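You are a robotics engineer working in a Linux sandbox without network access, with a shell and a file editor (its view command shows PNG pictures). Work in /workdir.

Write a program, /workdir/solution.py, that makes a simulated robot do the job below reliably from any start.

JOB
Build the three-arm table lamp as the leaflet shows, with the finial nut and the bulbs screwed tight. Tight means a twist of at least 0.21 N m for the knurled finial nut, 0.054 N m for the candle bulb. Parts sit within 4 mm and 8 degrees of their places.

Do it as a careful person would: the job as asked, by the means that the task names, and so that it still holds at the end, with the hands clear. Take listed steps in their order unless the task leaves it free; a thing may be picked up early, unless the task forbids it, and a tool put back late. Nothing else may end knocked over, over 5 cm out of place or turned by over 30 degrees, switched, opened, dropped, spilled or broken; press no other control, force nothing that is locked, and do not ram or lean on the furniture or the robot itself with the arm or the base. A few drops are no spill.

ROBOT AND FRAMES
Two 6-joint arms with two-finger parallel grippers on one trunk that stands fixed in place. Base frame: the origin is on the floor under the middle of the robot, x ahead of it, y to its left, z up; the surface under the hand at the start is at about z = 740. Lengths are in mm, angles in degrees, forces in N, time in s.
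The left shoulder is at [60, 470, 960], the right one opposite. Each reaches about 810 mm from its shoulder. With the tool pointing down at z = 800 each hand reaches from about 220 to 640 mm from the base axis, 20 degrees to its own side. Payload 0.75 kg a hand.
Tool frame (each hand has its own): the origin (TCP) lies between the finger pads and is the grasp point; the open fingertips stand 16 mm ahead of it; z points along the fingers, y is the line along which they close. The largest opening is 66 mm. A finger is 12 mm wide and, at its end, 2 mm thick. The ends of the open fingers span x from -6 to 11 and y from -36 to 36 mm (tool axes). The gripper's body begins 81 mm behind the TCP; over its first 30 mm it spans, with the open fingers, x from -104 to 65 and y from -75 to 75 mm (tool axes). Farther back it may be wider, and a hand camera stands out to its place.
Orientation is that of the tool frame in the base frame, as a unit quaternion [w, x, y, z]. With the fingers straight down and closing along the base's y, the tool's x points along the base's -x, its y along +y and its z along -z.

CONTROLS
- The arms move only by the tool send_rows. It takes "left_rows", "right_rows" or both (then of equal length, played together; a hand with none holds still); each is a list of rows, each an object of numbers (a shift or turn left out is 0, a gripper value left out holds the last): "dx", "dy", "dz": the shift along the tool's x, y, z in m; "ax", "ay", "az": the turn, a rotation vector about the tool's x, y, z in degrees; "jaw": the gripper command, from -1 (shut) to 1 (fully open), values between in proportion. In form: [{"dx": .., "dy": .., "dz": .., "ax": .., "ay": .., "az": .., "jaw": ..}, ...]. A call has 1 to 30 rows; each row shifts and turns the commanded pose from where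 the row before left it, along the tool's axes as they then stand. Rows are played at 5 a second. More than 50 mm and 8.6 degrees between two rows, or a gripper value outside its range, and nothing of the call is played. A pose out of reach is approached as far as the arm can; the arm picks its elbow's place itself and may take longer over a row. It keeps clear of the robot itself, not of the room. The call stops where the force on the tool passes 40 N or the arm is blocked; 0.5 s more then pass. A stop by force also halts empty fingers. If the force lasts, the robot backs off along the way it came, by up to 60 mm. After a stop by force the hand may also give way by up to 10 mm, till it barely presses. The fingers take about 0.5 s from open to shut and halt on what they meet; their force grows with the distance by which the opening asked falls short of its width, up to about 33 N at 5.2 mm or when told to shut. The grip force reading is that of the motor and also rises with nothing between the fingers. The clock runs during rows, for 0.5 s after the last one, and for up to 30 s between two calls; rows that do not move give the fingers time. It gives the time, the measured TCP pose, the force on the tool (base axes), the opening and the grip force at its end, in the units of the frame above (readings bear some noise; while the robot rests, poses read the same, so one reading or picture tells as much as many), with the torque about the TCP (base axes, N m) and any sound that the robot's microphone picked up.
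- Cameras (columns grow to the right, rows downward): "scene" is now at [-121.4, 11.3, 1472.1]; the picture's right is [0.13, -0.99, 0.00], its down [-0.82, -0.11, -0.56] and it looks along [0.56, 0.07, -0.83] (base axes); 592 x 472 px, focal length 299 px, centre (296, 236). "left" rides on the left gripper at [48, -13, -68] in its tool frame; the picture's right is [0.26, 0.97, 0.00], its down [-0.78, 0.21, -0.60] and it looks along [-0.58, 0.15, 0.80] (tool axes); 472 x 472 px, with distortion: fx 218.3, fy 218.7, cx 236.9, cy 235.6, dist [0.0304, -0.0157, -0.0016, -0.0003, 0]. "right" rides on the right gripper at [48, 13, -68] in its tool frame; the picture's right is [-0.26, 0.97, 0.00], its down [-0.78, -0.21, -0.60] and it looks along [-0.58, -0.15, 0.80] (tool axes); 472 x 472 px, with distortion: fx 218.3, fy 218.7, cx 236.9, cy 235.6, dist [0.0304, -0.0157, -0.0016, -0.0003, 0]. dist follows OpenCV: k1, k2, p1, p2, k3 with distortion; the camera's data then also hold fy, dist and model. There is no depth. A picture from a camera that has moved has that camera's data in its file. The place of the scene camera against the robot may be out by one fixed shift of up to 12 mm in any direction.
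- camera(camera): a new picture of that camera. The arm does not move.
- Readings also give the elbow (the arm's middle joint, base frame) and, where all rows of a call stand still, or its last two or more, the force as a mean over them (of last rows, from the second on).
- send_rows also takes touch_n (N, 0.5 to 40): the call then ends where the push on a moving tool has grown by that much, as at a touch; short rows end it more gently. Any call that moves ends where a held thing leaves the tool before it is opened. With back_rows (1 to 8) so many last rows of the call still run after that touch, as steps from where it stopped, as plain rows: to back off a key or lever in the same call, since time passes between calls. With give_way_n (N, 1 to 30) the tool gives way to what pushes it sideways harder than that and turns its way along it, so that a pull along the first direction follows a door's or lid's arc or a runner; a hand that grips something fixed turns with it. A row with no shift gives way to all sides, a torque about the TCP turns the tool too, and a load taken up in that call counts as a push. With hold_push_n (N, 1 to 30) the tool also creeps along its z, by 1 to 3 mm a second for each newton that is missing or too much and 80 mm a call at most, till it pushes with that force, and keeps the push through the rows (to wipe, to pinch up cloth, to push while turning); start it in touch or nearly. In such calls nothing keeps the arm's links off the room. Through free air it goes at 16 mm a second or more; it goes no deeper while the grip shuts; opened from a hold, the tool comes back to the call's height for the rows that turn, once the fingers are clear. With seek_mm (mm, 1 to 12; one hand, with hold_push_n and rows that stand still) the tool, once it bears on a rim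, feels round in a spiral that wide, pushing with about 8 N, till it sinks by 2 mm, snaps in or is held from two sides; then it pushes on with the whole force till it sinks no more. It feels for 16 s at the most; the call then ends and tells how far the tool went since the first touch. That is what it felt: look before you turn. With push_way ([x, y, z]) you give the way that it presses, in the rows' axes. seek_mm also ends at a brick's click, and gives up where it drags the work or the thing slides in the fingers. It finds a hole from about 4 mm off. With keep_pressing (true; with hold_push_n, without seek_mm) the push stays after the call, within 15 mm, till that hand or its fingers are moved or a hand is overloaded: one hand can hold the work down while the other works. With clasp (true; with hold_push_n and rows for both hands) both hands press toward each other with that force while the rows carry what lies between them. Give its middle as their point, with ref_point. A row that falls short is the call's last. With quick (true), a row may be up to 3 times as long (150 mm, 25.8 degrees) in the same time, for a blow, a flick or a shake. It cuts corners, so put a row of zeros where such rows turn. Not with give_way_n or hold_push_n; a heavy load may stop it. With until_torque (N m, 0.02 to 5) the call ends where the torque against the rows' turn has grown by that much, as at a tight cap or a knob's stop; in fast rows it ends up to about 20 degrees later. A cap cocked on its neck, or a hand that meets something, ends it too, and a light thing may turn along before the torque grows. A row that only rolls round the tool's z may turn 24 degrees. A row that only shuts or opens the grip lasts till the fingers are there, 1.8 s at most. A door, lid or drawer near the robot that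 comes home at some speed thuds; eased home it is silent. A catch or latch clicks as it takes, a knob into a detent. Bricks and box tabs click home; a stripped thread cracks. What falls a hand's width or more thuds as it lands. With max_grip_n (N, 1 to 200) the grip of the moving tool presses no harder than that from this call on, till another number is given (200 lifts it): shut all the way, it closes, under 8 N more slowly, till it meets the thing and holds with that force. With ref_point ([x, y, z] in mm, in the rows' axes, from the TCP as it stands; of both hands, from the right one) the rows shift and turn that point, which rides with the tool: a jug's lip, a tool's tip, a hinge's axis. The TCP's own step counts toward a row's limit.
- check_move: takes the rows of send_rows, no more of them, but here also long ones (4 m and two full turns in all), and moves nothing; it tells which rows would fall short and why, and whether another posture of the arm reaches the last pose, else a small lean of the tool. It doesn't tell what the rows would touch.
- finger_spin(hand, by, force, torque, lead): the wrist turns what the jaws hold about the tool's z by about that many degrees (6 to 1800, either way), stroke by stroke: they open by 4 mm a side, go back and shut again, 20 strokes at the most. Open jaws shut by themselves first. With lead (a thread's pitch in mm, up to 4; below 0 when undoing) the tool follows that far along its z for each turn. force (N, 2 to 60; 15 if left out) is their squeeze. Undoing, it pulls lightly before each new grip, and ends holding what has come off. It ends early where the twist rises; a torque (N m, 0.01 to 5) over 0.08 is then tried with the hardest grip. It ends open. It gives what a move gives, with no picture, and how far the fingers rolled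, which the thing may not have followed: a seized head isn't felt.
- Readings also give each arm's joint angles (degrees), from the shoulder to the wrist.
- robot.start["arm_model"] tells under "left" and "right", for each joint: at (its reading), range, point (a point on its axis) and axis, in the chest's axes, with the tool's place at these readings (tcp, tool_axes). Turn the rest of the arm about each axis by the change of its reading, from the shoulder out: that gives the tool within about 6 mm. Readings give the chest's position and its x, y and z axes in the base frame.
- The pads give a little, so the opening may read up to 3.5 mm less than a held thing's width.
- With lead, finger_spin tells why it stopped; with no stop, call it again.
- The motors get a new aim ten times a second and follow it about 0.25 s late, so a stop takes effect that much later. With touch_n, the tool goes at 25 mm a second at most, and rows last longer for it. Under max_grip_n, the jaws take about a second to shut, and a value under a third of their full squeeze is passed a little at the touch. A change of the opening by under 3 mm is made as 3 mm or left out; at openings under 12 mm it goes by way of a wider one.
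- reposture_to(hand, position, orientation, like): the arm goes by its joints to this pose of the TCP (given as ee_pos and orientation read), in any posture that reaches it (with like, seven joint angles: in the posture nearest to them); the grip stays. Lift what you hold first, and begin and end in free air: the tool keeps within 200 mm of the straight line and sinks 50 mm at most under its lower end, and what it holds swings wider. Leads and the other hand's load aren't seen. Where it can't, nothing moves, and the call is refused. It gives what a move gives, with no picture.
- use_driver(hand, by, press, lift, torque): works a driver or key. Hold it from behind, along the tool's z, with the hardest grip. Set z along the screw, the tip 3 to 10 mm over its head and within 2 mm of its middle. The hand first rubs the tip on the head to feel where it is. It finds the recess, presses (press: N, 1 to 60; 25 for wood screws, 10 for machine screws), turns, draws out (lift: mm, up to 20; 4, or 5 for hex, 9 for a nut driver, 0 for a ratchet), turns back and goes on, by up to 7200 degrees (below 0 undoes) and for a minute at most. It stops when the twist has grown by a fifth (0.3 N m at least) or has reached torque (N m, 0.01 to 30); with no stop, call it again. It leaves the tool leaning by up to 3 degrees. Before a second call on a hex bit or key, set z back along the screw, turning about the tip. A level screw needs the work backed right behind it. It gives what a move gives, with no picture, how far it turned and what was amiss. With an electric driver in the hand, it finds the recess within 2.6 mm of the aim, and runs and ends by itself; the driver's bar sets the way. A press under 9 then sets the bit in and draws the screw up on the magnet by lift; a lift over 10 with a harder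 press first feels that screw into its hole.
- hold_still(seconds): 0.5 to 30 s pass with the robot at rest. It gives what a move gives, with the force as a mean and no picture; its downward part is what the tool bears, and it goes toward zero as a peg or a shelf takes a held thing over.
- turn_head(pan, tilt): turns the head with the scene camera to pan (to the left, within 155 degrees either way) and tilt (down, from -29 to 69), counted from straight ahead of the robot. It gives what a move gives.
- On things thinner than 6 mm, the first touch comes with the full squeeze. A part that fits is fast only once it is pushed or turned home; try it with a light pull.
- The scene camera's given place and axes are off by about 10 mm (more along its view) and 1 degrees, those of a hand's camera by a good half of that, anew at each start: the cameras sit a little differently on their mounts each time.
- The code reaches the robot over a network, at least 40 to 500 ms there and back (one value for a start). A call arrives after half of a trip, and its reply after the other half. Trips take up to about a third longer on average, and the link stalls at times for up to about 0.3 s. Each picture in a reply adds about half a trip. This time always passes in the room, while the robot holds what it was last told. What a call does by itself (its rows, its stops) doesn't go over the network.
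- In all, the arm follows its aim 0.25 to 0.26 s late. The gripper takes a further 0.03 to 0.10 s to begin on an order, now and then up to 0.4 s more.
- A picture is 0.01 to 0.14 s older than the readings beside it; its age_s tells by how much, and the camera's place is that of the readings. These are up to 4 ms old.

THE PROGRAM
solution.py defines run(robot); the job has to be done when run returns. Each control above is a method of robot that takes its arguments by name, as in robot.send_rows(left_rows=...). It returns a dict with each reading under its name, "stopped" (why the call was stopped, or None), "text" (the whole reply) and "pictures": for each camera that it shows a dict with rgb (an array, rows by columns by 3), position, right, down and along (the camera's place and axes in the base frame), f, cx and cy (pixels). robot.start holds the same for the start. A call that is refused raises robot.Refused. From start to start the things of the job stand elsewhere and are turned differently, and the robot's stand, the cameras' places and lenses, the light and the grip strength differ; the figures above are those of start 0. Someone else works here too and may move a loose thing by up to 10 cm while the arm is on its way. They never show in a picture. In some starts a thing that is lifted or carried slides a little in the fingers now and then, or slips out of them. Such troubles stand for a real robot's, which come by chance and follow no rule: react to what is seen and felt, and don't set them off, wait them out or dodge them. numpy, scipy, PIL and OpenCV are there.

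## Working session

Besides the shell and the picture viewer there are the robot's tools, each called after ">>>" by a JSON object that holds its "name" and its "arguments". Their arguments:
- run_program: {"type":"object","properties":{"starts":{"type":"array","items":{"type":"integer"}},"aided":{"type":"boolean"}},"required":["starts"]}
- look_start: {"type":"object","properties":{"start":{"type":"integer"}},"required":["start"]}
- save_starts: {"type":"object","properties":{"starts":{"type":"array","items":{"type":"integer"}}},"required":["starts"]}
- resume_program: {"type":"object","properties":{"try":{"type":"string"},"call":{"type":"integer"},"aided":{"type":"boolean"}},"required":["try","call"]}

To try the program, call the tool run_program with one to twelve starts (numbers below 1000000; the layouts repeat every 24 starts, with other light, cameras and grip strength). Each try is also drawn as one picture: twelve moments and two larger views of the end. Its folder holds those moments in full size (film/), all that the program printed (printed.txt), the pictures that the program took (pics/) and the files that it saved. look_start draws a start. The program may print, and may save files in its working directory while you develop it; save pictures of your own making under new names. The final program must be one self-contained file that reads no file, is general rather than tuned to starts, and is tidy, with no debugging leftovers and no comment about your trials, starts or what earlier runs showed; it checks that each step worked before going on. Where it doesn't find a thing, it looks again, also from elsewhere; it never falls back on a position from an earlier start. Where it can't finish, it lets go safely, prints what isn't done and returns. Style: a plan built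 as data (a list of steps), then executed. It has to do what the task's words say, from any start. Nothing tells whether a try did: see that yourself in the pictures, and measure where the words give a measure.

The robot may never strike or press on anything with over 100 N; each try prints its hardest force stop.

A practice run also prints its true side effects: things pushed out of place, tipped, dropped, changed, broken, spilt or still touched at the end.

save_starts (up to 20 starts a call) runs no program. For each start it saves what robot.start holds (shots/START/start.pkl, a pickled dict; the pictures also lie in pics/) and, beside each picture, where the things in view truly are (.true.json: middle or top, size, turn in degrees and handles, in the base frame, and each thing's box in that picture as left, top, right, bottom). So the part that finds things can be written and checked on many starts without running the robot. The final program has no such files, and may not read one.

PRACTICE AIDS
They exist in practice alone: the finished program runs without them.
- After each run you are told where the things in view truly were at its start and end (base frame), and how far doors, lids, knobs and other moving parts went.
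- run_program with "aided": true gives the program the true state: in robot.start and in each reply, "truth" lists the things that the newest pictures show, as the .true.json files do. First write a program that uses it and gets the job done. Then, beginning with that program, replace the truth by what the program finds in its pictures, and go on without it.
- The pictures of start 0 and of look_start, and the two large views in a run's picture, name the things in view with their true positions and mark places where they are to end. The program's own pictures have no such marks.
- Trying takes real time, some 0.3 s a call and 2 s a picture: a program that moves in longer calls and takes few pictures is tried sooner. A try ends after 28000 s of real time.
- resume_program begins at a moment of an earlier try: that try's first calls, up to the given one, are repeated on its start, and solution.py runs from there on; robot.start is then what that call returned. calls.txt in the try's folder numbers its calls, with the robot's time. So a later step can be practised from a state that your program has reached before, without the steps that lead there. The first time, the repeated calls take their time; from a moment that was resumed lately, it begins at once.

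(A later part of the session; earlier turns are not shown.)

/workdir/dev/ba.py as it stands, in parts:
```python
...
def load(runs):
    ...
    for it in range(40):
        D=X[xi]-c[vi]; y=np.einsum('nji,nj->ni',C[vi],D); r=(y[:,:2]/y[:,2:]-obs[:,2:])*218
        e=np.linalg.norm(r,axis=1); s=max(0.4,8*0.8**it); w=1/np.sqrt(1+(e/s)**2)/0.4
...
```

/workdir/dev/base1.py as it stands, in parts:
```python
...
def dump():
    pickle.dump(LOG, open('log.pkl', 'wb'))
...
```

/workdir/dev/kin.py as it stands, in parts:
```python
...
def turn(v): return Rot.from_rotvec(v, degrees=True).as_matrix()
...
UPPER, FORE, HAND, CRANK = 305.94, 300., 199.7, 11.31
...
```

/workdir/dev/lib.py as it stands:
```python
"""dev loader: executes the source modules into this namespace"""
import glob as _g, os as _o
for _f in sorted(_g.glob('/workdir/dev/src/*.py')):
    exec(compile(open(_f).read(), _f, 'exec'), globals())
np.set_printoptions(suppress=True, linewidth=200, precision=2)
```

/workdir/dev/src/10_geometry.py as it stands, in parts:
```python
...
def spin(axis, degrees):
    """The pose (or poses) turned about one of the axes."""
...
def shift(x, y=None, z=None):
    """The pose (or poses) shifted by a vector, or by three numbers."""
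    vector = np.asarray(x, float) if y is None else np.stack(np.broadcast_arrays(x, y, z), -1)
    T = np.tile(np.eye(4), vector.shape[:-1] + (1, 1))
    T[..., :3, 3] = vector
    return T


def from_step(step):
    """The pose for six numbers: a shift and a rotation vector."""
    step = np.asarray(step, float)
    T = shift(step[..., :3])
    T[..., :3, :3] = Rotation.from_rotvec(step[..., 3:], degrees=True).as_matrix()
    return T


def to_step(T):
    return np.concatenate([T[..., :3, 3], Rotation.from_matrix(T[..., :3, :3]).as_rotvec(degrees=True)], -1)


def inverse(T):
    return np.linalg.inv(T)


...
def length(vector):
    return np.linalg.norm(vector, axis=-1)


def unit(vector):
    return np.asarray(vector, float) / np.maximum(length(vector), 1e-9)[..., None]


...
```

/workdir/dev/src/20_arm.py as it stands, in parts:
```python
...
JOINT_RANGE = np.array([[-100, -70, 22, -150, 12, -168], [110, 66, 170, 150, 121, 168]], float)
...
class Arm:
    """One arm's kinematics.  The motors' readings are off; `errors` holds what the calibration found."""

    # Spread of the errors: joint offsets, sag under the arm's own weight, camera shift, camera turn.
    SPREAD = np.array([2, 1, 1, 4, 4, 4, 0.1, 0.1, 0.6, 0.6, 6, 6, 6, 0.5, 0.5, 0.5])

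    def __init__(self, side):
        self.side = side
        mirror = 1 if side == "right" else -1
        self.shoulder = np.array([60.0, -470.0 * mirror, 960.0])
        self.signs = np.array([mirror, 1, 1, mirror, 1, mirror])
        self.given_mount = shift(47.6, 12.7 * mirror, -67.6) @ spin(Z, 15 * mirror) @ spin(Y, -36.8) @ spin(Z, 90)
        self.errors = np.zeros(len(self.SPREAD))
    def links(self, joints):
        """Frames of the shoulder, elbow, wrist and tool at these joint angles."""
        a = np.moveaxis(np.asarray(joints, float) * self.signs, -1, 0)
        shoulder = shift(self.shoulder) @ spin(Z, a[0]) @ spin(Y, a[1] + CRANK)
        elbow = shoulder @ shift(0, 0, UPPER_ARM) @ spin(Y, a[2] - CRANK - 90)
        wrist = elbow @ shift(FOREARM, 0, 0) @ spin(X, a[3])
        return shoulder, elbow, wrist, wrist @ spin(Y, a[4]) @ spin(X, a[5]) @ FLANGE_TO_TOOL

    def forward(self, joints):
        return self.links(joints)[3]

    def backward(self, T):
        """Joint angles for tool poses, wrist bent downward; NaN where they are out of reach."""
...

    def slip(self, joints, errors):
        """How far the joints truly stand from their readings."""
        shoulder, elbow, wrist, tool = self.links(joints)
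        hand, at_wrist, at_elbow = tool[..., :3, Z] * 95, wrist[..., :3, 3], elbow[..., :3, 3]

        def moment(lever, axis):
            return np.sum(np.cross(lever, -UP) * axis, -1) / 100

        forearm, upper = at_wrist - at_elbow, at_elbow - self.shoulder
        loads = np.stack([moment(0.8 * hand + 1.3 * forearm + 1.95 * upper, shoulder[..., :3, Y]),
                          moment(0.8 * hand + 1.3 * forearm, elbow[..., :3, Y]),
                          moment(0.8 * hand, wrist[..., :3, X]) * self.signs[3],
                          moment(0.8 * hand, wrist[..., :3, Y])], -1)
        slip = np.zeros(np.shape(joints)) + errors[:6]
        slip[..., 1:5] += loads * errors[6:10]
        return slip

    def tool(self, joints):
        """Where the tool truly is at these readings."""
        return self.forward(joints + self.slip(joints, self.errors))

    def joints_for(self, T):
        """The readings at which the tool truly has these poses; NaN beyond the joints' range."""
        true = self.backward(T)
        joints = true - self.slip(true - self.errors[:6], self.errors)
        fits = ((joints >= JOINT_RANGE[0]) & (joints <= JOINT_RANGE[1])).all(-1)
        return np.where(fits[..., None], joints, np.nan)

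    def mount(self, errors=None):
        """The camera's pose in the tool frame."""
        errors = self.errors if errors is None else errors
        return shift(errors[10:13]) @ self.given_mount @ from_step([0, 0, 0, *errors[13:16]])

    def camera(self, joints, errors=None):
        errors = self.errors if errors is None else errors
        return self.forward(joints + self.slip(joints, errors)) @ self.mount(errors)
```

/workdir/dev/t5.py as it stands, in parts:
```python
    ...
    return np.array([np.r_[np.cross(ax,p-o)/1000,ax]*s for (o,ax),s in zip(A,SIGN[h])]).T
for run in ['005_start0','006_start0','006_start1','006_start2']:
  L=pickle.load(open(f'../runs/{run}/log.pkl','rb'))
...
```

```bash
cd /workdir/dev/src; cat > 30_view.py <<'E'

# ------------------------------------------------------------------ pictures

class View:
    """A picture from a hand's camera, with the arm's readings at that moment."""

    def __init__(self, arm, picture, joints, opening):
        self.arm, self.joints, self.opening = arm, joints, opening
        self.rgb = np.ascontiguousarray(picture["rgb"], np.uint8)
        self.focal = np.array([picture["f"], picture.get("fy", picture["f"])], float)
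        self.centre = np.array([picture["cx"], picture["cy"]], float) - 0.5
        self.distortion = np.array(picture.get("dist", np.zeros(5)), float)
        self.size = np.array(self.rgb.shape[1::-1])
        self.place()

    def place(self):
        self.tool = self.arm.tool(self.joints)
        self.camera = self.tool @ self.arm.mount()
        self.eye = self.camera[:3, 3]

    def pixels(self, points):
        """Where points of the room lie in the picture; far outside if they are behind the camera."""
        local = (points - self.eye) @ self.camera[:3, :3]
        x, y = np.moveaxis(local[..., :2] / np.maximum(local[..., 2:], 1e-3), -1, 0)
        k1, k2, p1, p2, _ = self.distortion
        r2 = np.minimum(x * x + y * y, 2.5)
        scale = 1 + k1 * r2 + k2 * r2 * r2
        bent = np.stack([x * scale + 2 * p1 * x * y + p2 * (r2 + 2 * x * x),
                         y * scale + 2 * p2 * x * y + p1 * (r2 + 2 * y * y)], -1)
        return np.where((local[..., 2:] > 5) & (r2[..., None] < 2.5), bent * self.focal + self.centre, -1e3)

    def slopes(self, pixels):
        """The lines of sight through pixels, as x and y per unit of depth in the camera's frame."""
        matrix = np.array([[self.focal[0], 0, self.centre[0]], [0, self.focal[1], self.centre[1]], [0, 0, 1]])
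        return cv2.undistortPoints(np.asarray(pixels, float).reshape(-1, 1, 2), matrix, self.distortion)[:, 0]

    def rays(self, pixels):
        slopes = self.slopes(pixels)
        return unit(np.c_[slopes, np.ones(len(slopes))] @ self.camera[:3, :3].T)

E
cat > 35_calibrate.py <<'E'

# ------------------------------------------------------------------ calibration

def find_tracks(views):
    """Spots that show in several pictures: rows of (picture, spot, slope x, slope y)."""
    sift, matcher, spots = cv2.SIFT_create(900, contrastThreshold=0.012), cv2.BFMatcher(), []
    for view in views:
        own = [other.rgb.max(2) for other in views if other.arm is view.arm]
        fingers = cv2.dilate((np.median(own, 0) < 55).astype(np.uint8), np.ones((11, 11), np.uint8))
        keys, marks = sift.detectAndCompute(cv2.cvtColor(view.rgb, cv2.COLOR_RGB2GRAY), 1 - fingers)
        spots.append((view.slopes(np.array([key.pt for key in keys]) - 0.25), np.sqrt(marks)))
    parent = {}

    def root(item):
        while parent.setdefault(item, item) != item:
            item = parent[item]
        return item

    for i, j in itertools.combinations(range(len(views)), 2):
        pairs = np.array([(best.queryIdx, best.trainIdx) for best, second in matcher.knnMatch(spots[i][1], spots[j][1], 2)
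                          if best.distance < 0.75 * second.distance])
        if len(pairs) < 15:
            continue
        _, agree = cv2.findEssentialMat(spots[i][0][pairs[:, 0]], spots[j][0][pairs[:, 1]], np.eye(3),
                                        cv2.RANSAC, 0.99, 0.7 / views[i].focal[0])
        if agree is not None and agree.sum() >= 14:
            for a, b in pairs[agree[:, 0] > 0]:
                parent[root((i, a))] = root((j, b))
    groups = {}
    for item in list(parent):
        groups.setdefault(root(item), []).append(item)
    tracks = [group for group in groups.values() if 3 <= len(group) == len({i for i, _ in group})]
    return np.array([(i, number, *spots[i][0][k]) for number, track in enumerate(tracks) for i, k in track])


def summed(index, values, count):
    total = np.zeros((count,) + values.shape[1:])
    np.add.at(total, index, values)
    return total


def calibrate(arms, views, tracks=None, WOBBLE=np.array([0.3] * 3 + [0.06] * 3)):
    """Finds the arms' errors from a set of overlapping pictures.  Returns the spots' places in the room."""
    tracks = find_tracks(views) if tracks is None else tracks
    shot, spot, seen = tracks[:, 0].astype(int), tracks[:, 1].astype(int), tracks[:, 2:]
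    count, size, spots = len(views), len(Arm.SPREAD), spot.max() + 1
    spread = np.r_[np.tile(Arm.SPREAD, len(arms)), np.tile(WOBBLE, count)]
    unknown = np.zeros(len(spread))
    points = None
    for round_ in range(22):
        cameras, chain = np.zeros((count, 4, 4)), np.zeros((count, 6, len(unknown)))
        for i, view in enumerate(views):
            own, wobble = arms.index(view.arm) * size, len(arms) * size + 6 * i
            tried = unknown[own:own + size] + 0.01 * np.vstack([np.zeros(size), np.eye(size)])
            poses = np.array([view.arm.camera(view.joints, errors) for errors in tried])
            chain[i, :, own:own + size] = to_step(inverse(poses[0]) @ poses[1:]).T / 0.01
            chain[i, :, wobble:wobble + 6] = np.eye(6)
            cameras[i] = poses[0] @ from_step(unknown[wobble:wobble + 6])
        turns, eyes = cameras[shot, :3, :3], cameras[shot, :3, 3]
        if points is None or round_ in (4, 8):
            rays = unit(np.einsum("nij,nj->ni", turns, np.c_[seen, np.ones(len(seen))]))
            across = np.eye(3) - rays[:, :, None] * rays[:, None]
            normal = summed(spot, across, spots) + 1e-6 * np.eye(3)
            points = np.linalg.solve(normal, summed(spot, across @ eyes[..., None], spots))[..., 0]
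            usable = (np.linalg.eigvalsh(normal)[:, 0] > 0.01)[spot]
        local = np.einsum("nji,nj->ni", turns, points[spot] - eyes)
        depth = np.maximum(local[:, 2:], 30)
        miss = (local[:, :2] / depth - seen) * views[0].focal[0]
        tolerance = max(0.35, 10 * 0.7 ** round_)
        weight = usable * (local[:, 2] > 30) / (1 + (length(miss) / tolerance) ** 2) / tolerance ** 2
        by_local = np.concatenate([np.tile(np.eye(2), (len(miss), 1, 1)), -(local[:, :2] / depth)[..., None]], 2)
        by_local *= (views[0].focal[0] / depth)[..., None]
        by_pose = np.concatenate([-by_local, np.radians(np.cross(by_local, local[:, None]))], 2)
        by_point = by_local @ turns.transpose(0, 2, 1)
        pose_t, point_t = (part.transpose(0, 2, 1) * weight[:, None, None] for part in (by_pose, by_point))
        loose = np.linalg.inv(summed(spot, point_t @ by_point, spots) + 1e-6 * np.eye(3))
        pull = summed(spot, point_t @ miss[..., None], spots)
        link = np.zeros((spots, count, 6, 3))
        link[spot, shot] = pose_t @ by_point
        link = link.reshape(spots, -1, 3)
        eased = link @ loose
        stiffness = -np.tensordot(eased, link, ([0, 2], [0, 2]))
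        for i, block in enumerate(summed(shot, pose_t @ by_pose, count)):
            stiffness[6 * i:6 * i + 6, 6 * i:6 * i + 6] += block
        slope = summed(shot, pose_t @ miss[..., None], count).ravel() - (eased @ pull).sum(0)[:, 0]
        chain = chain.reshape(6 * count, -1)
        information = chain.T @ stiffness @ chain + np.diag(spread ** -2.0)
        change = -np.linalg.solve(information, chain.T @ slope + unknown / spread ** 2)
        unknown += change
        points -= (loose @ (pull + ((chain @ change) @ link)[..., None]))[..., 0]
    for k, arm in enumerate(arms):
        arm.errors = unknown[k * size:(k + 1) * size]
    for view in views:
        view.place()
    good = usable & (length(miss) < 1)
    calibrate.debug = dict(wobble=unknown[len(arms) * size:].reshape(-1, 6), good=np.bincount(shot[good], minlength=count), med=np.median(length(miss)[usable]), sd=np.sqrt(np.diag(np.linalg.inv(information)))[:2*size], cameras=cameras)
    return points[np.bincount(spot[good], minlength=spots) >= 3]

E
cd ..; cat >> lib.py <<'E'
import pickle, sys, time
def q_of(r,h): return np.array(r[h+'_joint angles'],float)[[0,1,3,4,5,6]]
def ee_of(r,h):
    q=r[h+'_orientation']; T=shift(r[h+'_ee_pos']); T[:3,:3]=Rotation.from_quat([q[1],q[2],q[3],q[0]]).as_matrix(); return T
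def cam_of(P):
    T=shift(P['position']); u,_,v=np.linalg.svd(np.array([P['right'],P['down'],P['along']]).T); T[:3,:3]=u@v; return T
def load_views(run,source='cam',upto=999):
    arms=[Arm('left'),Arm('right')]; V=[]; L=pickle.load(open(f'/workdir/runs/{run}/log.pkl','rb'))
    for i,e in enumerate(L[:upto]):
        if e['name']=='camera' and e['kw']['camera']!='scene':
            h=e['kw']['camera']; a=arms[h=='right']; P=e['r']['pictures'][h]
            q={'cam':a.backward(cam_of(P)@inverse(a.given_mount)),'ee':a.backward(ee_of(e['last'],h)),'q':q_of(e['last'],h)}
            v=View(a,P,q[source],e['last'][h+'_gripper_width']); v.qs=q; v.truth=e['r'].get('truth'); v.index=i; V.append(v)
    return arms,V,L
E
cat > t9.py <<'E'
from lib import *
for run,upto in (('006_start1',999),('007_start3',38),('007_start5',38)):
    arms,V,L=load_views(run,upto=upto); t=time.time(); tr=find_tracks(V); print(run,len(tr),time.time()-t)
    for src in ('cam','ee','q'):
        for v in V: v.joints=v.qs[src]
        t=time.time(); P=calibrate(arms,V,tr,np.array([1]*3+[.2]*3)); d=calibrate.debug; g=d['good']>60
        print(src,len(P),round(d['med'],3),'wobble',np.sqrt((d['wobble'][g]**2).mean(0)),round(time.time()-t,1))
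        for a in arms: print('    ',a.errors)
    print(d['good']);print(d['sd'])
E
OPENBLAS_NUM_THREADS=1 python3 t9.py
```

```text
006_start1 9292 66.92444038391113
cam 1063 0.246 wobble [0.25 0.34 0.29 0.04 0.05 0.04] 6.7
     [ 1.3   0.66 -0.13 -3.51 -2.1  -1.35 -0.01  0.02 -0.   -0.08  7.   -0.02 -8.66 -0.18 -0.26 -0.18]
     [-0.42  0.58 -0.35  1.11 -0.11 -2.76 -0.01 -0.    0.21  0.05  9.2   7.27 -0.69 -0.02  0.16  0.03]
ee 1063 0.245 wobble [0.42 0.46 0.55 0.12 0.13 0.12] 7.6
     [ 1.3   0.42  0.12 -3.38 -2.11 -1.63  0.   -0.   -0.31 -0.55  6.04 -0.12 -8.83 -0.05 -0.18 -0.11]
     [-0.44  0.46 -0.2   1.13 -0.05 -2.88 -0.01 -0.02 -0.04 -0.22  8.85  7.46 -0.85  0.12  0.2   0.05]
q 1066 0.244 wobble [0.44 0.47 0.57 0.11 0.12 0.11] 8.0
     [ 1.29  0.3   0.13 -3.42 -2.   -1.56  0.01  0.   -0.32 -0.44  6.17 -0.16 -8.8  -0.13 -0.21 -0.13]
     [-0.43  0.44 -0.14  1.12 -0.04 -2.85 -0.02 -0.02 -0.13 -0.15  8.77  7.49 -0.98  0.07  0.23  0.08]
[ 87 190 144 178 139 109 134  86 151 161 119 203 139 134  35 117 122 232 126 135  50 200 265 229 267 226  62 119  72 159  36  32 146 149 164 176 127  54 139 203  48  92 150  80  22  40 110 254 261
 250 269 253]
[0.08 0.22 0.38 0.09 0.15 0.5  0.02 0.09 0.21 0.28 0.52 0.65 0.76 0.08 0.3  0.4  0.09 0.2  0.38 0.08 0.16 0.5  0.02 0.09 0.25 0.26 0.49 0.63 0.77 0.07 0.3  0.4 ]
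007_start3 1950 17.735276699066162
cam 376 0.175 wobble [0.24 0.27 0.19 0.04 0.04 0.04] 3.4
     [ 0.06 -0.06 -0.01 -1.06  0.22  1.42 -0.03 -0.01  0.03  0.06  0.17  2.47  2.29  0.12 -0.11 -0.13]
     [-0.01 -0.24 -0.14  1.19 -0.87  0.1   0.   -0.   -0.1   0.07 -5.57 -1.98  4.29  0.19  0.42  0.32]
ee 379 0.177 wobble [0.52 0.49 0.37 0.12 0.17 0.15] 3.3
     [ 0.17 -0.15  0.34 -1.    0.2   1.27 -0.02 -0.02 -0.12 -0.52 -0.57  2.47  2.62  0.14 -0.12 -0.13]
     [-0.05 -0.21  0.27  1.23 -0.88 -0.04 -0.01 -0.03 -0.25 -0.5  -6.16 -2.05  3.98  0.26  0.45  0.34]
q 379 0.175 wobble [0.54 0.41 0.42 0.14 0.16 0.15] 3.3
     [ 0.15 -0.27  0.4  -1.    0.17  1.3  -0.02 -0.03 -0.06 -0.52 -0.57  2.55  2.57  0.15 -0.12 -0.13]
     [-0.07 -0.31  0.34  1.19 -0.85  0.   -0.01 -0.03 -0.2  -0.42 -5.96 -2.13  4.04  0.2   0.45  0.34]
[ 19  16  26  11  41  13  69  64  86  85 180 157 131 129 146 155  82  89  82  88  20  28  15  23]
[0.11 0.3  0.39 0.12 0.12 0.51 0.03 0.09 0.2  0.38 0.57 0.58 0.92 0.09 0.3  0.4  0.12 0.31 0.39 0.12 0.13 0.51 0.03 0.09 0.21 0.38 0.6  0.6  0.98 0.09 0.31 0.4 ]
007_start5 2133 17.516695976257324
cam 414 0.184 wobble [0.28 0.3  0.32 0.07 0.03 0.06] 3.3
     [ 1.46  0.52 -0.41 -4.65 -1.75 -2.08 -0.01 -0.03  0.19  0.31 -5.62  5.35  2.03 -0.45  0.18  0.15]
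     [ 0.89  0.38 -0.51 -2.28 -1.42  0.07 -0.   -0.02  0.11  0.35  2.61 -2.46  8.18 -0.29 -0.64 -0.46]
ee 418 0.186 wobble [0.58 0.49 0.33 0.1  0.11 0.15] 3.3
     [ 1.61  0.59 -0.28 -4.67 -1.82 -2.23 -0.02 -0.04  0.12 -0.09 -6.33  5.29  2.56 -0.32  0.14  0.12]
     [ 0.8   0.34 -0.28 -2.2  -1.45 -0.01 -0.01 -0.03 -0.23 -0.12  2.26 -2.35  7.9  -0.16 -0.64 -0.46]
q 419 0.186 wobble [0.62 0.51 0.32 0.11 0.12 0.17] 3.4
     [ 1.65  0.43 -0.22 -4.71 -1.76 -2.15 -0.02 -0.05  0.11 -0.2  -6.54  5.23  2.59 -0.39  0.1   0.09]
     [ 0.82  0.24 -0.28 -2.29 -1.41  0.04 -0.02 -0.03 -0.26  0.12  2.31 -2.27  7.92 -0.19 -0.61 -0.43]
[ 18   8  22  11  45  31  87  48  51  75 205 154 159 134 209 153 122  90  94 109  24  41  15  14]
[0.11 0.31 0.39 0.12 0.12 0.51 0.03 0.09 0.21 0.38 0.57 0.56 0.97 0.09 0.31 0.4  0.11 0.31 0.39 0.13 0.13 0.51 0.03 0.09 0.22 0.38 0.63 0.66 1.01 0.1  0.31 0.4 ]
```

```bash
cd /workdir/dev/src; python3 - <<'E'
import re
s=open('20_arm.py').read()
a=s.index('    def slip('); 
s=s[:a]+'''    def tool(self, joints):
        """Where the tool truly is at these readings."""
        return self.forward(joints + self.errors[:6])

    def joints_for(self, T):
        """The readings at which the tool truly has these poses; NaN beyond the joints' range."""
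        joints = self.backward(T) - self.errors[:6]
        fits = ((joints >= JOINT_RANGE[0]) & (joints <= JOINT_RANGE[1])).all(-1)
        return np.where(fits[..., None], joints, np.nan)

    def mount(self, errors):
        """The camera's pose in the tool frame."""
        return shift(errors[..., 6:9]) @ self.given_mount @ from_step(errors[..., [9, 10, 11] * 2] * np.repeat([0, 1], 3))

    def camera(self, joints, errors):
        return self.forward(joints + errors[..., :6]) @ self.mount(errors)

'''
s=s.replace('''    # Spread of the errors: joint offsets, sag under the arm's own weight, camera shift, camera turn.
    SPREAD = np.array([2, 1, 1, 4, 4, 4, 0.1, 0.1, 0.6, 0.6, 6, 6, 6, 0.5, 0.5, 0.5])''','''    # Spread of the errors: six joint offsets, the camera's shift and the camera's turn on its mount.
    SPREAD = np.array([2, 0.6, 0.6, 4, 4, 4, 6, 6, 6, 0.35, 0.35, 0.35])''')
open('20_arm.py','w').write(s)
s=open('30_view.py').read()
s=s.replace("self.tool @ self.arm.mount()","self.arm.camera(self.joints, self.arm.errors)")
open('30_view.py','w').write(s)
s=open('35_calibrate.py').read()
s=s.replace("poses = np.array([view.arm.camera(view.joints, errors) for errors in tried])","poses = view.arm.camera(view.joints, tried)")
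a=s.index('    for i, j in itertools'); b=s.index('    groups = {}')
s=s[:a]+'''    for i, j in itertools.combinations(range(len(views)), 2):
        likeness = spots[i][1] @ spots[j][1].T
        best, second = np.argsort(-likeness, 1)[:, :2].T
        own = np.arange(len(best))
        clear = (1 - likeness[own, best] < 0.6 * (1 - likeness[own, second])) & (likeness.argmax(0)[best] == own)
        own, best = own[clear], best[clear]
        if len(own) < 12:
            continue
        _, agree = cv2.findEssentialMat(spots[i][0][own], spots[j][0][best], np.eye(3), cv2.RANSAC, 0.99,
                                        0.8 / views[i].focal[0], 40)
        if agree is not None and agree.sum() >= max(11, len(own) / 3):
            for a, b in np.c_[own, best][agree[:, 0] > 0]:
                parent[root((i, a))] = root((j, b))
'''+s[b:]
s=s.replace("sift, matcher, spots = cv2.SIFT_create(900, contrastThreshold=0.012), cv2.BFMatcher(), []","sift, spots = cv2.SIFT_create(700, contrastThreshold=0.01), []")
s=s.replace("np.sqrt(marks)))","unit(np.sqrt(marks)).astype(np.float32)))")
s=s.replace("WOBBLE=np.array([0.3] * 3 + [0.06] * 3)","WOBBLE=np.array([0.15] * 3 + [0.03] * 3)")
open('35_calibrate.py','w').write(s)
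E
cd ..; cat > t9.py <<'E'
from lib import *
for run,upto in (('006_start0',999),('007_start0',38),('007_start3',38),('007_start5',38)):
    arms,V,L=load_views(run,upto=upto); t=time.time(); tr=find_tracks(V); print(run,len(tr),time.time()-t)
    for w in (1,0.1):
        t=time.time(); P=calibrate(arms,V,tr,w*np.array([.3]*3+[.05]*3)); d=calibrate.debug; g=d['good']>60
        print(len(P),round(d['med'],3),'wobble',np.sqrt((d['wobble'][g]**2).mean(0)),round(time.time()-t,1))
        for a in arms: print('    ',a.errors)
        print(d['sd'])
    print(d['good'])
    T=P[(abs(P[:,2]-741)<4)]; A=np.c_[T[:,:2]-[450,0],np.ones(len(T))]; c=np.linalg.lstsq(A,T[:,2],rcond=None)[0]; print('table',len(T),np.degrees(c[:2]),c[2],np.histogram(P[:,2],np.arange(734,756,1))[0])
    pickle.dump(([a.errors for a in arms],P),open(f'cal_{run}.pkl','wb'))
E
OPENBLAS_NUM_THREADS=1 python3 t9.py
```

```text
006_start0 9543 34.80858540534973
972 0.251 wobble [0.12 0.15 0.15 0.04 0.03 0.05] 1.4
     [-2.11 -0.34  0.49  2.89  0.19  0.48 -3.92  1.46  6.98  0.01  0.06  0.04]
     [ 2.49  0.31 -0.53 -3.85 -3.84 -0.74 -0.96 -4.21  0.1   0.12 -0.19 -0.13]
[0.03 0.05 0.07 0.02 0.05 0.35 0.21 0.31 0.27 0.02 0.21 0.28 0.03 0.05 0.07 0.03 0.05 0.35 0.21 0.33 0.25 0.02 0.21 0.28]
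949 0.307 wobble [0.02 0.02 0.02 0.01 0.   0.  ] 1.4
     [-2.09 -0.39  0.57  2.87  0.06  0.56 -4.01  1.56  7.87  0.05  0.07  0.05]
     [ 2.47  0.48 -0.62 -3.84 -3.85 -0.72 -0.67 -4.03 -0.47  0.11 -0.2  -0.14]
[0.01 0.02 0.02 0.01 0.02 0.35 0.1  0.28 0.12 0.01 0.21 0.28 0.01 0.02 0.02 0.01 0.02 0.35 0.1  0.3  0.11 0.01 0.21 0.28]
[146 157 169  62  33  47  80 137 178 162 147 136 115 149 201 138 135 113  58  62 177 104 217 187 219 221 161 153 171  87  94  98 100 132 177  39 110 139  80 177 113  76 203 171  59 120 181 125 209
 210 226 207]
table 37 [ 0.03 -0.1 ] 742.1760298243898 [ 2  2  3  2  2  5  4  4  9  4  7 11 16 15  7  7  9  3 10  8  4]
007_start0 2558 8.39754056930542
448 0.204 wobble [0.12 0.21 0.21 0.06 0.06 0.07] 0.4
     [-2.25 -0.39  0.56  2.93  0.1   0.58 -4.19  1.53  6.17  0.17  0.06  0.03]
     [ 2.55  0.65 -1.04 -4.02 -3.66 -0.76 -1.3  -3.74  0.38  0.07 -0.21 -0.15]
[0.04 0.07 0.08 0.03 0.04 0.35 0.23 0.34 0.35 0.03 0.21 0.28 0.04 0.08 0.09 0.04 0.04 0.35 0.25 0.36 0.38 0.03 0.21 0.28]
419 0.272 wobble [0.01 0.02 0.01 0.01 0.   0.  ] 0.4
     [-2.09 -0.08  0.35  2.95  0.16  0.62 -4.16  1.49  5.82  0.14  0.05  0.03]
     [ 2.44  0.4  -0.41 -3.97 -3.94 -0.77 -1.18 -4.13  0.51  0.09 -0.21 -0.15]
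[0.02 0.03 0.03 0.01 0.02 0.35 0.13 0.29 0.17 0.02 0.21 0.28 0.02 0.04 0.05 0.01 0.03 0.35 0.15 0.32 0.21 0.02 0.21 0.28]
[ 14   8  14  15  24  27 105   7 130  35 242 194 199 132 209 191 114  97 113 112  25  36  19  22]
table 4 [1.13 0.41] 741.1186717599494 [0 0 0 0 1 1 0 0 1 1 0 0 1 2 0 1 0 0 2 0 1]
007_start3 2010 8.348994970321655
363 0.189 wobble [0.11 0.08 0.09 0.01 0.02 0.02] 0.3
     [ 0.01 -0.37  0.14 -1.06  0.2   1.37 -0.01  2.67  2.4   0.15 -0.11 -0.1 ]
     [ 0.04 -0.29 -0.03  1.2  -0.89  0.15 -6.   -2.12  4.92  0.22  0.45  0.34]
[0.04 0.08 0.08 0.03 0.04 0.35 0.26 0.36 0.37 0.03 0.21 0.28 0.04 0.08 0.09 0.04 0.05 0.35 0.27 0.36 0.4  0.03 0.21 0.28]
362 0.211 wobble [0.02 0.01 0.   0.   0.   0.  ] 0.3
     [ 0.02 -0.39  0.16 -1.05  0.2   1.4   0.26  2.46  2.61  0.11 -0.1  -0.1 ]
     [ 0.07 -0.26 -0.09  1.19 -0.82  0.16 -6.04 -2.09  4.39  0.23  0.47  0.36]
[0.02 0.03 0.03 0.01 0.02 0.35 0.15 0.32 0.17 0.02 0.21 0.28 0.02 0.03 0.03 0.01 0.02 0.35 0.15 0.29 0.19 0.02 0.21 0.28]
[  8  14  32   7  33  21  75  61  93  93 190 152 128 128 147 155  76  81  93  82  20  33  11  19]
table 17 [-0.08 -0.03] 741.629141341389 [0 0 0 0 1 3 2 4 3 2 2 0 1 2 1 2 1 2 0 1 1]
007_start5 2199 7.945002555847168
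396 0.187 wobble [0.1  0.07 0.09 0.03 0.02 0.02] 0.3
     [ 1.48  0.21 -0.4  -4.64 -1.74 -2.17 -5.84  5.62  1.36 -0.46  0.22  0.17]
     [ 0.9   0.26 -0.64 -2.23 -1.29 -0.03  2.77 -2.59  7.13 -0.37 -0.65 -0.48]
[0.05 0.08 0.08 0.03 0.04 0.35 0.25 0.33 0.38 0.03 0.21 0.28 0.04 0.08 0.09 0.04 0.05 0.35 0.28 0.39 0.4  0.03 0.21 0.28]
390 0.211 wobble [0.01 0.01 0.01 0.   0.   0.  ] 0.3
     [ 1.49  0.16 -0.47 -4.63 -1.71 -2.22 -6.15  5.69  1.45 -0.44  0.21  0.17]
     [ 0.86  0.18 -0.65 -2.21 -1.22  0.    2.52 -2.27  6.79 -0.36 -0.67 -0.49]
[0.02 0.03 0.03 0.01 0.02 0.35 0.13 0.28 0.18 0.02 0.21 0.28 0.02 0.03 0.04 0.01 0.02 0.35 0.14 0.33 0.17 0.02 0.21 0.28]
[ 10   5  20  11  39  32  88  46  46  85 211 147 145 118 215 160 123  88  99 108  20  43  16  17]
table 5 [ 0.57 -0.21] 742.4735534063968 [0 0 0 0 0 0 2 1 0 0 2 1 0 2 1 2 2 2 0 1 0]
```

```bash
cd /workdir/dev; cat > t10.py <<'E'
from lib import *
import os
def model(arm,q,e):
    # e: 12 base, 12-15 intr, 16-19 sag, 20-23 lengths(upper,fore,hand(cam absorbs), shoulder z,x,y), 26.. sin terms
    q=np.asarray(q,float); sh,el,wr,to=arm.links(q)
    hand=to[:3,2]*95; fo=wr[:3,3]-el[:3,3]; up=el[:3,3]-arm.shoulder
    m=lambda l,a: np.cross(l,-UP)@a/100
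    loads=np.array([m(.8*hand+1.3*fo+1.95*up,sh[:3,1]),m(.8*hand+1.3*fo,el[:3,1]),m(.8*hand,wr[:3,0])*arm.signs[3],m(.8*hand,wr[:3,1])])
    qq=q+e[...,:6]+e[...,26:32]*np.sin(np.radians(q-[30,10,90,0,80,0]))+e[...,32:38]*(1-np.cos(np.radians(q-[30,10,90,0,80,0]))); qq[...,1:5]+=loads*e[...,16:20]
    a=np.moveaxis(qq*arm.signs,-1,0)
    T=shift(arm.shoulder+e[...,23:26])@spin(Z,a[0])@spin(Y,a[1]+CRANK)@shift(0,0,UPPER_ARM+e[...,20])@spin(Y,a[2]-CRANK-90)@shift(FOREARM+e[...,21],0,0)@spin(X,a[3])@spin(Y,a[4])@spin(X,a[5])@FLANGE_TO_TOOL
    return T@arm.mount(e[...,:12])
def ba(arms,views,tracks,SP,W):
    shot, spot, seen0 = tracks[:, 0].astype(int), tracks[:, 1].astype(int), tracks[:, 2:]
    count, size, spots = len(views), len(SP), spot.max() + 1
    spread = np.r_[np.tile(SP, 2), np.tile(W, count)]; unknown = np.zeros(len(spread)); points=None
    for round_ in range(24):
        cameras, chain, intr = np.zeros((count, 4, 4)), np.zeros((count, 10, len(unknown))), np.zeros((count,4))
        for i, view in enumerate(views):
            own, wobble = arms.index(view.arm) * size, 2 * size + 6 * i
            tried = unknown[own:own + size] + 0.01 * np.vstack([np.zeros(size), np.eye(size)])
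            poses = model(view.arm,view.joints, tried)
            chain[i, :6, own:own + size] = to_step(inverse(poses[0]) @ poses[1:]).T / 0.01
            chain[i, :6, wobble:wobble + 6] = np.eye(6); chain[i,6:,own+12:own+16]=np.eye(4); intr[i]=unknown[own+12:own+16]
            cameras[i] = poses[0] @ from_step(unknown[wobble:wobble + 6])
        r2=(seen0**2).sum(1,keepdims=True); B=np.stack([seen0,np.tile([1,0],(len(r2),1)),np.tile([0,1],(len(r2),1)),seen0*r2],2)
        seen=seen0-(B@intr[shot][...,None])[...,0]/218
        turns, eyes = cameras[shot, :3, :3], cameras[shot, :3, 3]
        if points is None or round_ in (4, 8):
            rays = unit(np.einsum("nij,nj->ni", turns, np.c_[seen, np.ones(len(seen))]))
            across = np.eye(3) - rays[:, :, None] * rays[:, None]
            normal = summed(spot, across, spots) + 1e-6 * np.eye(3)
            points = np.linalg.solve(normal, summed(spot, across @ eyes[..., None], spots))[..., 0]
            usable = (np.linalg.eigvalsh(normal)[:, 0] > 0.01)[spot]
        local = np.einsum("nji,nj->ni", turns, points[spot] - eyes); depth = np.maximum(local[:, 2:], 30)
        miss = (local[:, :2] / depth - seen) * 218
        tolerance = max(0.35, 10 * 0.7 ** round_)
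        weight = usable * (local[:, 2] > 30) / (1 + (length(miss) / tolerance) ** 2) / tolerance ** 2
        by_local = np.concatenate([np.tile(np.eye(2), (len(miss), 1, 1)), -(local[:, :2] / depth)[..., None]], 2)*(218 / depth)[..., None]
        by_pose = np.concatenate([-by_local, np.radians(np.cross(by_local, local[:, None])),B], 2)
        by_point = by_local @ turns.transpose(0, 2, 1)
        pose_t, point_t = (part.transpose(0, 2, 1) * weight[:, None, None] for part in (by_pose, by_point))
        loose = np.linalg.inv(summed(spot, point_t @ by_point, spots) + 1e-6 * np.eye(3)); pull = summed(spot, point_t @ miss[..., None], spots)
        link = np.zeros((spots, count, 10, 3)); link[spot, shot] = pose_t @ by_point; link = link.reshape(spots, -1, 3); eased = link @ loose
        stiffness = -np.tensordot(eased, link, ([0, 2], [0, 2]))
        for i, block in enumerate(summed(shot, pose_t @ by_pose, count)): stiffness[10 * i:10 * i + 10, 10 * i:10 * i + 10] += block
        slope = summed(shot, pose_t @ miss[..., None], count).ravel() - (eased @ pull).sum(0)[:, 0]
        chain = chain.reshape(10 * count, -1)
        information = chain.T @ stiffness @ chain + np.diag(spread ** -2.0)
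        change = -np.linalg.solve(information, chain.T @ slope + unknown / spread ** 2); unknown += change
        points -= (loose @ (pull + ((chain @ change) @ link)[..., None]))[..., 0]
    cost=(usable*np.log1p((np.minimum(length(miss),3)/.35)**2)).sum()+((unknown/spread)**2).sum()
    return cost,unknown[:2*size].reshape(2,-1),np.sqrt(np.diag(np.linalg.inv(information)))[:size],unknown[2*size:].reshape(-1,6)
for run in ('006_start0','006_start1','006_start2'):
    arms,V,L=load_views(run)
    if not os.path.exists(f'tr_{run}.pkl'): pickle.dump(find_tracks(V),open(f'tr_{run}.pkl','wb'))
    tr=pickle.load(open(f'tr_{run}.pkl','rb'))
    for name,sl,s in (('base',slice(0,0),1),('intr',slice(12,16),2),('sag',slice(16,20),.5),('len',slice(20,26),2),('sin',slice(26,38),1)):
        SP=np.r_[Arm.SPREAD,np.full(26,1e-4)]; SP[sl]=s
        c,e,sd,w=ba(arms,V,tr,SP,np.array([.1]*3+[.02]*3))
        print(run,name,round(c),w.std(0),e[0,sl],e[1,sl],'sd',sd[sl])
E
OPENBLAS_NUM_THREADS=1 python3 t10.py
```

```text
006_start0 base 9941 [0.05 0.07 0.07 0.03 0.02 0.02] [] [] sd []
006_start0 intr 9905 [0.05 0.07 0.06 0.03 0.02 0.02] [-0.01  0.23 -0.12 -0.04] [0.66 0.29 0.5  0.2 ] sd [0.12 0.09 0.09 0.06]
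006_start0 sag 9733 [0.05 0.04 0.06 0.02 0.01 0.02] [ 0.01 -0.07 -0.26 -0.18] [0.02 0.08 0.5  0.06] sd [0.   0.05 0.04 0.08]
006_start0 len 9776 [0.04 0.06 0.06 0.02 0.01 0.01] [ 0.42 -0.18  0.    0.53  0.1   3.41] [-0.96 -0.6   0.    0.06 -0.2  -3.66] sd [0.71 0.69 2.   1.99 1.76 1.44]
006_start0 sin 9706 [0.05 0.04 0.06 0.02 0.02 0.02] [ 0.11  0.17  0.08  0.15  0.14  0.02  0.1   0.19 -0.24 -0.44  0.2   0.03] [-0.03 -0.   -0.09 -0.31 -0.11 -0.    0.04 -0.3   0.1  -0.47  0.07  0.01] sd [0.04 0.05 0.04 0.03 0.04 0.02 0.08 0.17 0.1  0.18 0.15 0.03]
006_start1 base 8726 [0.04 0.04 0.04 0.01 0.01 0.01] [] [] sd []
006_start1 intr 8699 [0.04 0.04 0.04 0.01 0.01 0.01] [ 0.45 -0.19  0.2   0.13] [0.7  0.27 0.27 0.35] sd [0.17 0.11 0.11 0.07]
006_start1 sag 8708 [0.04 0.04 0.04 0.01 0.01 0.01] [-0.01 -0.12  0.    0.08] [-0.01  0.05  0.06  0.04] sd [0.   0.05 0.04 0.09]
006_start1 len 8670 [0.04 0.04 0.04 0.01 0.01 0.01] [ 0.6   0.54  0.    0.03 -0.94 -0.53] [0.56 0.84 0.   0.18 0.88 0.35] sd [0.71 0.7  2.   1.99 1.76 1.44]
006_start1 sin 8673 [0.04 0.03 0.04 0.01 0.01 0.01] [-0.04  0.13  0.22 -0.    0.05 -0.03 -0.07 -0.4   0.21 -0.14  0.21  0.05] [ 0.1   0.07  0.1  -0.07 -0.04  0.02 -0.05 -0.02 -0.03  0.32 -0.04 -0.03] sd [0.04 0.06 0.05 0.03 0.05 0.03 0.1  0.18 0.11 0.17 0.18 0.04]
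006_start2 base 8402 [0.04 0.04 0.04 0.01 0.01 0.01] [] [] sd []
006_start2 intr 8388 [0.04 0.04 0.03 0.01 0.01 0.01] [-0.35  0.19 -0.34 -0.28] [-0.07  0.21 -0.06  0.01] sd [0.2  0.12 0.13 0.09]
006_start2 sag 8394 [0.04 0.04 0.03 0.01 0.01 0.01] [ 0.01 -0.04 -0.12 -0.04] [ 0.   -0.01 -0.07 -0.07] sd [0.   0.05 0.06 0.1 ]
006_start2 len 8395 [0.04 0.04 0.04 0.01 0.01 0.01] [-0.11 -0.28 -0.    0.13  0.08  0.81] [-0.22 -0.1  -0.    0.11 -0.14 -0.95] sd [0.72 0.7  2.   1.99 1.76 1.46]
006_start2 sin 8374 [0.04 0.03 0.03 0.01 0.01 0.01] [ 0.09  0.14  0.08  0.11  0.09  0.04  0.01 -0.4   0.1  -0.18  0.36 -0.01] [ 0.01  0.03  0.01  0.08  0.04  0.01 -0.06 -0.19  0.02  0.23 -0.05  0.02] sd [0.05 0.06 0.05 0.05 0.05 0.03 0.16 0.2  0.12 0.25 0.17 0.03]
```

```bash
cd /workdir/dev; sed -i 's/WOBBLE=np.array(\[0.15\] \* 3 + \[0.03\] \* 3)/WOBBLE=np.array([0.1] * 3 + [0.02] * 3)/' src/35_calibrate.py; cat >> lib.py <<'E'
from PIL import Image
def montage(ims,out,cols=4,scale=1.0):
    ims=[cv2.resize(np.ascontiguousarray(i),None,fx=scale,fy=scale,interpolation=cv2.INTER_AREA if scale<1 else cv2.INTER_CUBIC) for i in ims]
    h=max(i.shape[0] for i in ims); w=max(i.shape[1] for i in ims); W=np.zeros((h*-(-len(ims)//cols),w*cols,3),np.uint8)
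    for j,i in enumerate(ims): W[j//cols*h:j//cols*h+i.shape[0],j%cols*w:j%cols*w+i.shape[1]]=i if i.ndim==3 else i[...,None]
    Image.fromarray(W).save('/workdir/dev/'+out)
S7=[0,3,5,6,9,10,13,14,19,20,21,23]
def calibrated(run,upto=999,cal=None):
    arms,V,L=load_views(run,upto=upto); f=f'/workdir/dev/cal_{cal or run}.pkl'
    if not _o.path.exists(f):
        P=calibrate(arms,[v for v in V if v.index<38 or run[:3]!='007']); pickle.dump(([a.errors for a in arms],P),open(f,'wb'))
    E,P=pickle.load(open(f,'rb'))
    for a,e in zip(arms,E): a.errors=e
    for v in V: v.place()
    return arms,V,L,P
E
rm cal_*; cat > t11.py <<'E'
from lib import *
ims=[];im2=[]
for s in S7:
    arms,V,L,P=calibrated(f'007_start{s}'); ims.append(V[4].rgb); im2.append(V[3].rgb); print(s,len(P),arms[0].errors,arms[1].errors)
calibrated('006_start0')
montage(ims+im2,'a.png',6,0.62)
E
OPENBLAS_NUM_THREADS=1 python3 t11.py
```

```text
0 436 [-2.21 -0.27  0.41  2.96  0.18  0.61 -4.18  1.72  5.7   0.15  0.02  0.01] [ 2.5   0.61 -0.91 -4.01 -3.74 -0.82 -1.13 -3.65  0.33  0.06 -0.24 -0.18]
3 363 [ 0.02 -0.37  0.14 -1.06  0.18  1.38  0.21  2.63  2.46  0.13 -0.11 -0.1 ] [ 0.05 -0.27 -0.07  1.2  -0.85  0.16 -6.01 -2.09  4.62  0.22  0.46  0.35]
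5 392 [ 1.48  0.19 -0.44 -4.63 -1.72 -2.19 -5.92  5.62  1.27 -0.45  0.22  0.17] [ 0.88  0.22 -0.66 -2.22 -1.24 -0.02  2.58 -2.39  6.95 -0.36 -0.67 -0.49]
6 378 [-0.4  -0.15 -0.11  0.13  0.5  -1.82 -0.79  6.07  7.85 -0.09 -0.01 -0.01] [-0.18 -0.26 -0.15  1.17 -0.56  5.25  4.12 -4.27 -7.38  0.7  -0.21 -0.09]
9 367 [ 0.65 -0.23 -0.12 -1.59  0.7   2.01 10.42  0.45 -8.1   0.17 -0.17 -0.16] [-0.29 -0.09 -0.42  0.34  1.9   1.34  3.95 -2.45  3.8  -0.12 -0.64 -0.45]
10 412 [ 1.36  0.21  0.01 -4.06 -0.68  5.08 -1.03  8.06  3.9   0.11  0.01 -0.07] [-0.11 -0.02  0.33  0.51 -0.81 -0.73 -3.09  3.27 -0.82 -0.1  -0.2  -0.17]
13 429 [-0.54 -0.1  -0.12  1.71  0.18  1.61 -2.91 -3.3   5.26  0.59  0.52  0.38] [ 1.06  0.02  0.31 -3.49 -0.42 -2.17 -0.93  3.4   6.41 -0.13  0.58  0.4 ]
14 424 [-1.28 -0.18  0.3   2.96  0.85  0.07  1.84 -7.03 -3.75  0.56 -0.21 -0.13] [ 0.06  0.43 -0.38  0.79 -0.    1.49 -4.17 -0.82  7.41  0.37  0.09  0.08]
19 432 [ 0.68 -0.35  0.15 -2.99  1.3  -0.59  5.37 -7.02 -1.67  0.46 -0.28 -0.19] [-0.01  0.   -0.46  0.9   1.39 -2.46 -5.58 -0.57  1.63  0.56  0.31  0.21]
20 324 [-0.34  0.44 -0.37  0.98 -1.02  1.39  2.25  2.2  -0.03 -0.35 -0.12 -0.12] [-0.75  0.16  0.09  1.74 -0.74  1.64  1.76 -0.01  1.41  0.12 -0.05 -0.02]
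21 438 [-2.07 -0.4  -0.02  4.22  0.75 -0.5  -1.    7.69 -0.36 -0.07 -0.04 -0.05] [ 0.43  0.08 -0.43  0.09 -1.5  -1.78 -4.74 -1.3  11.03  0.58 -0.34 -0.27]
23 378 [ 1.    0.09 -0.15 -2.23  0.61  2.37  6.09  4.73 -7.81  0.27  0.19  0.1 ] [-0.04  0.05  0.16  0.2   1.03  0.81  1.37 -7.44 -7.59  0.01 -0.33 -0.21]
```

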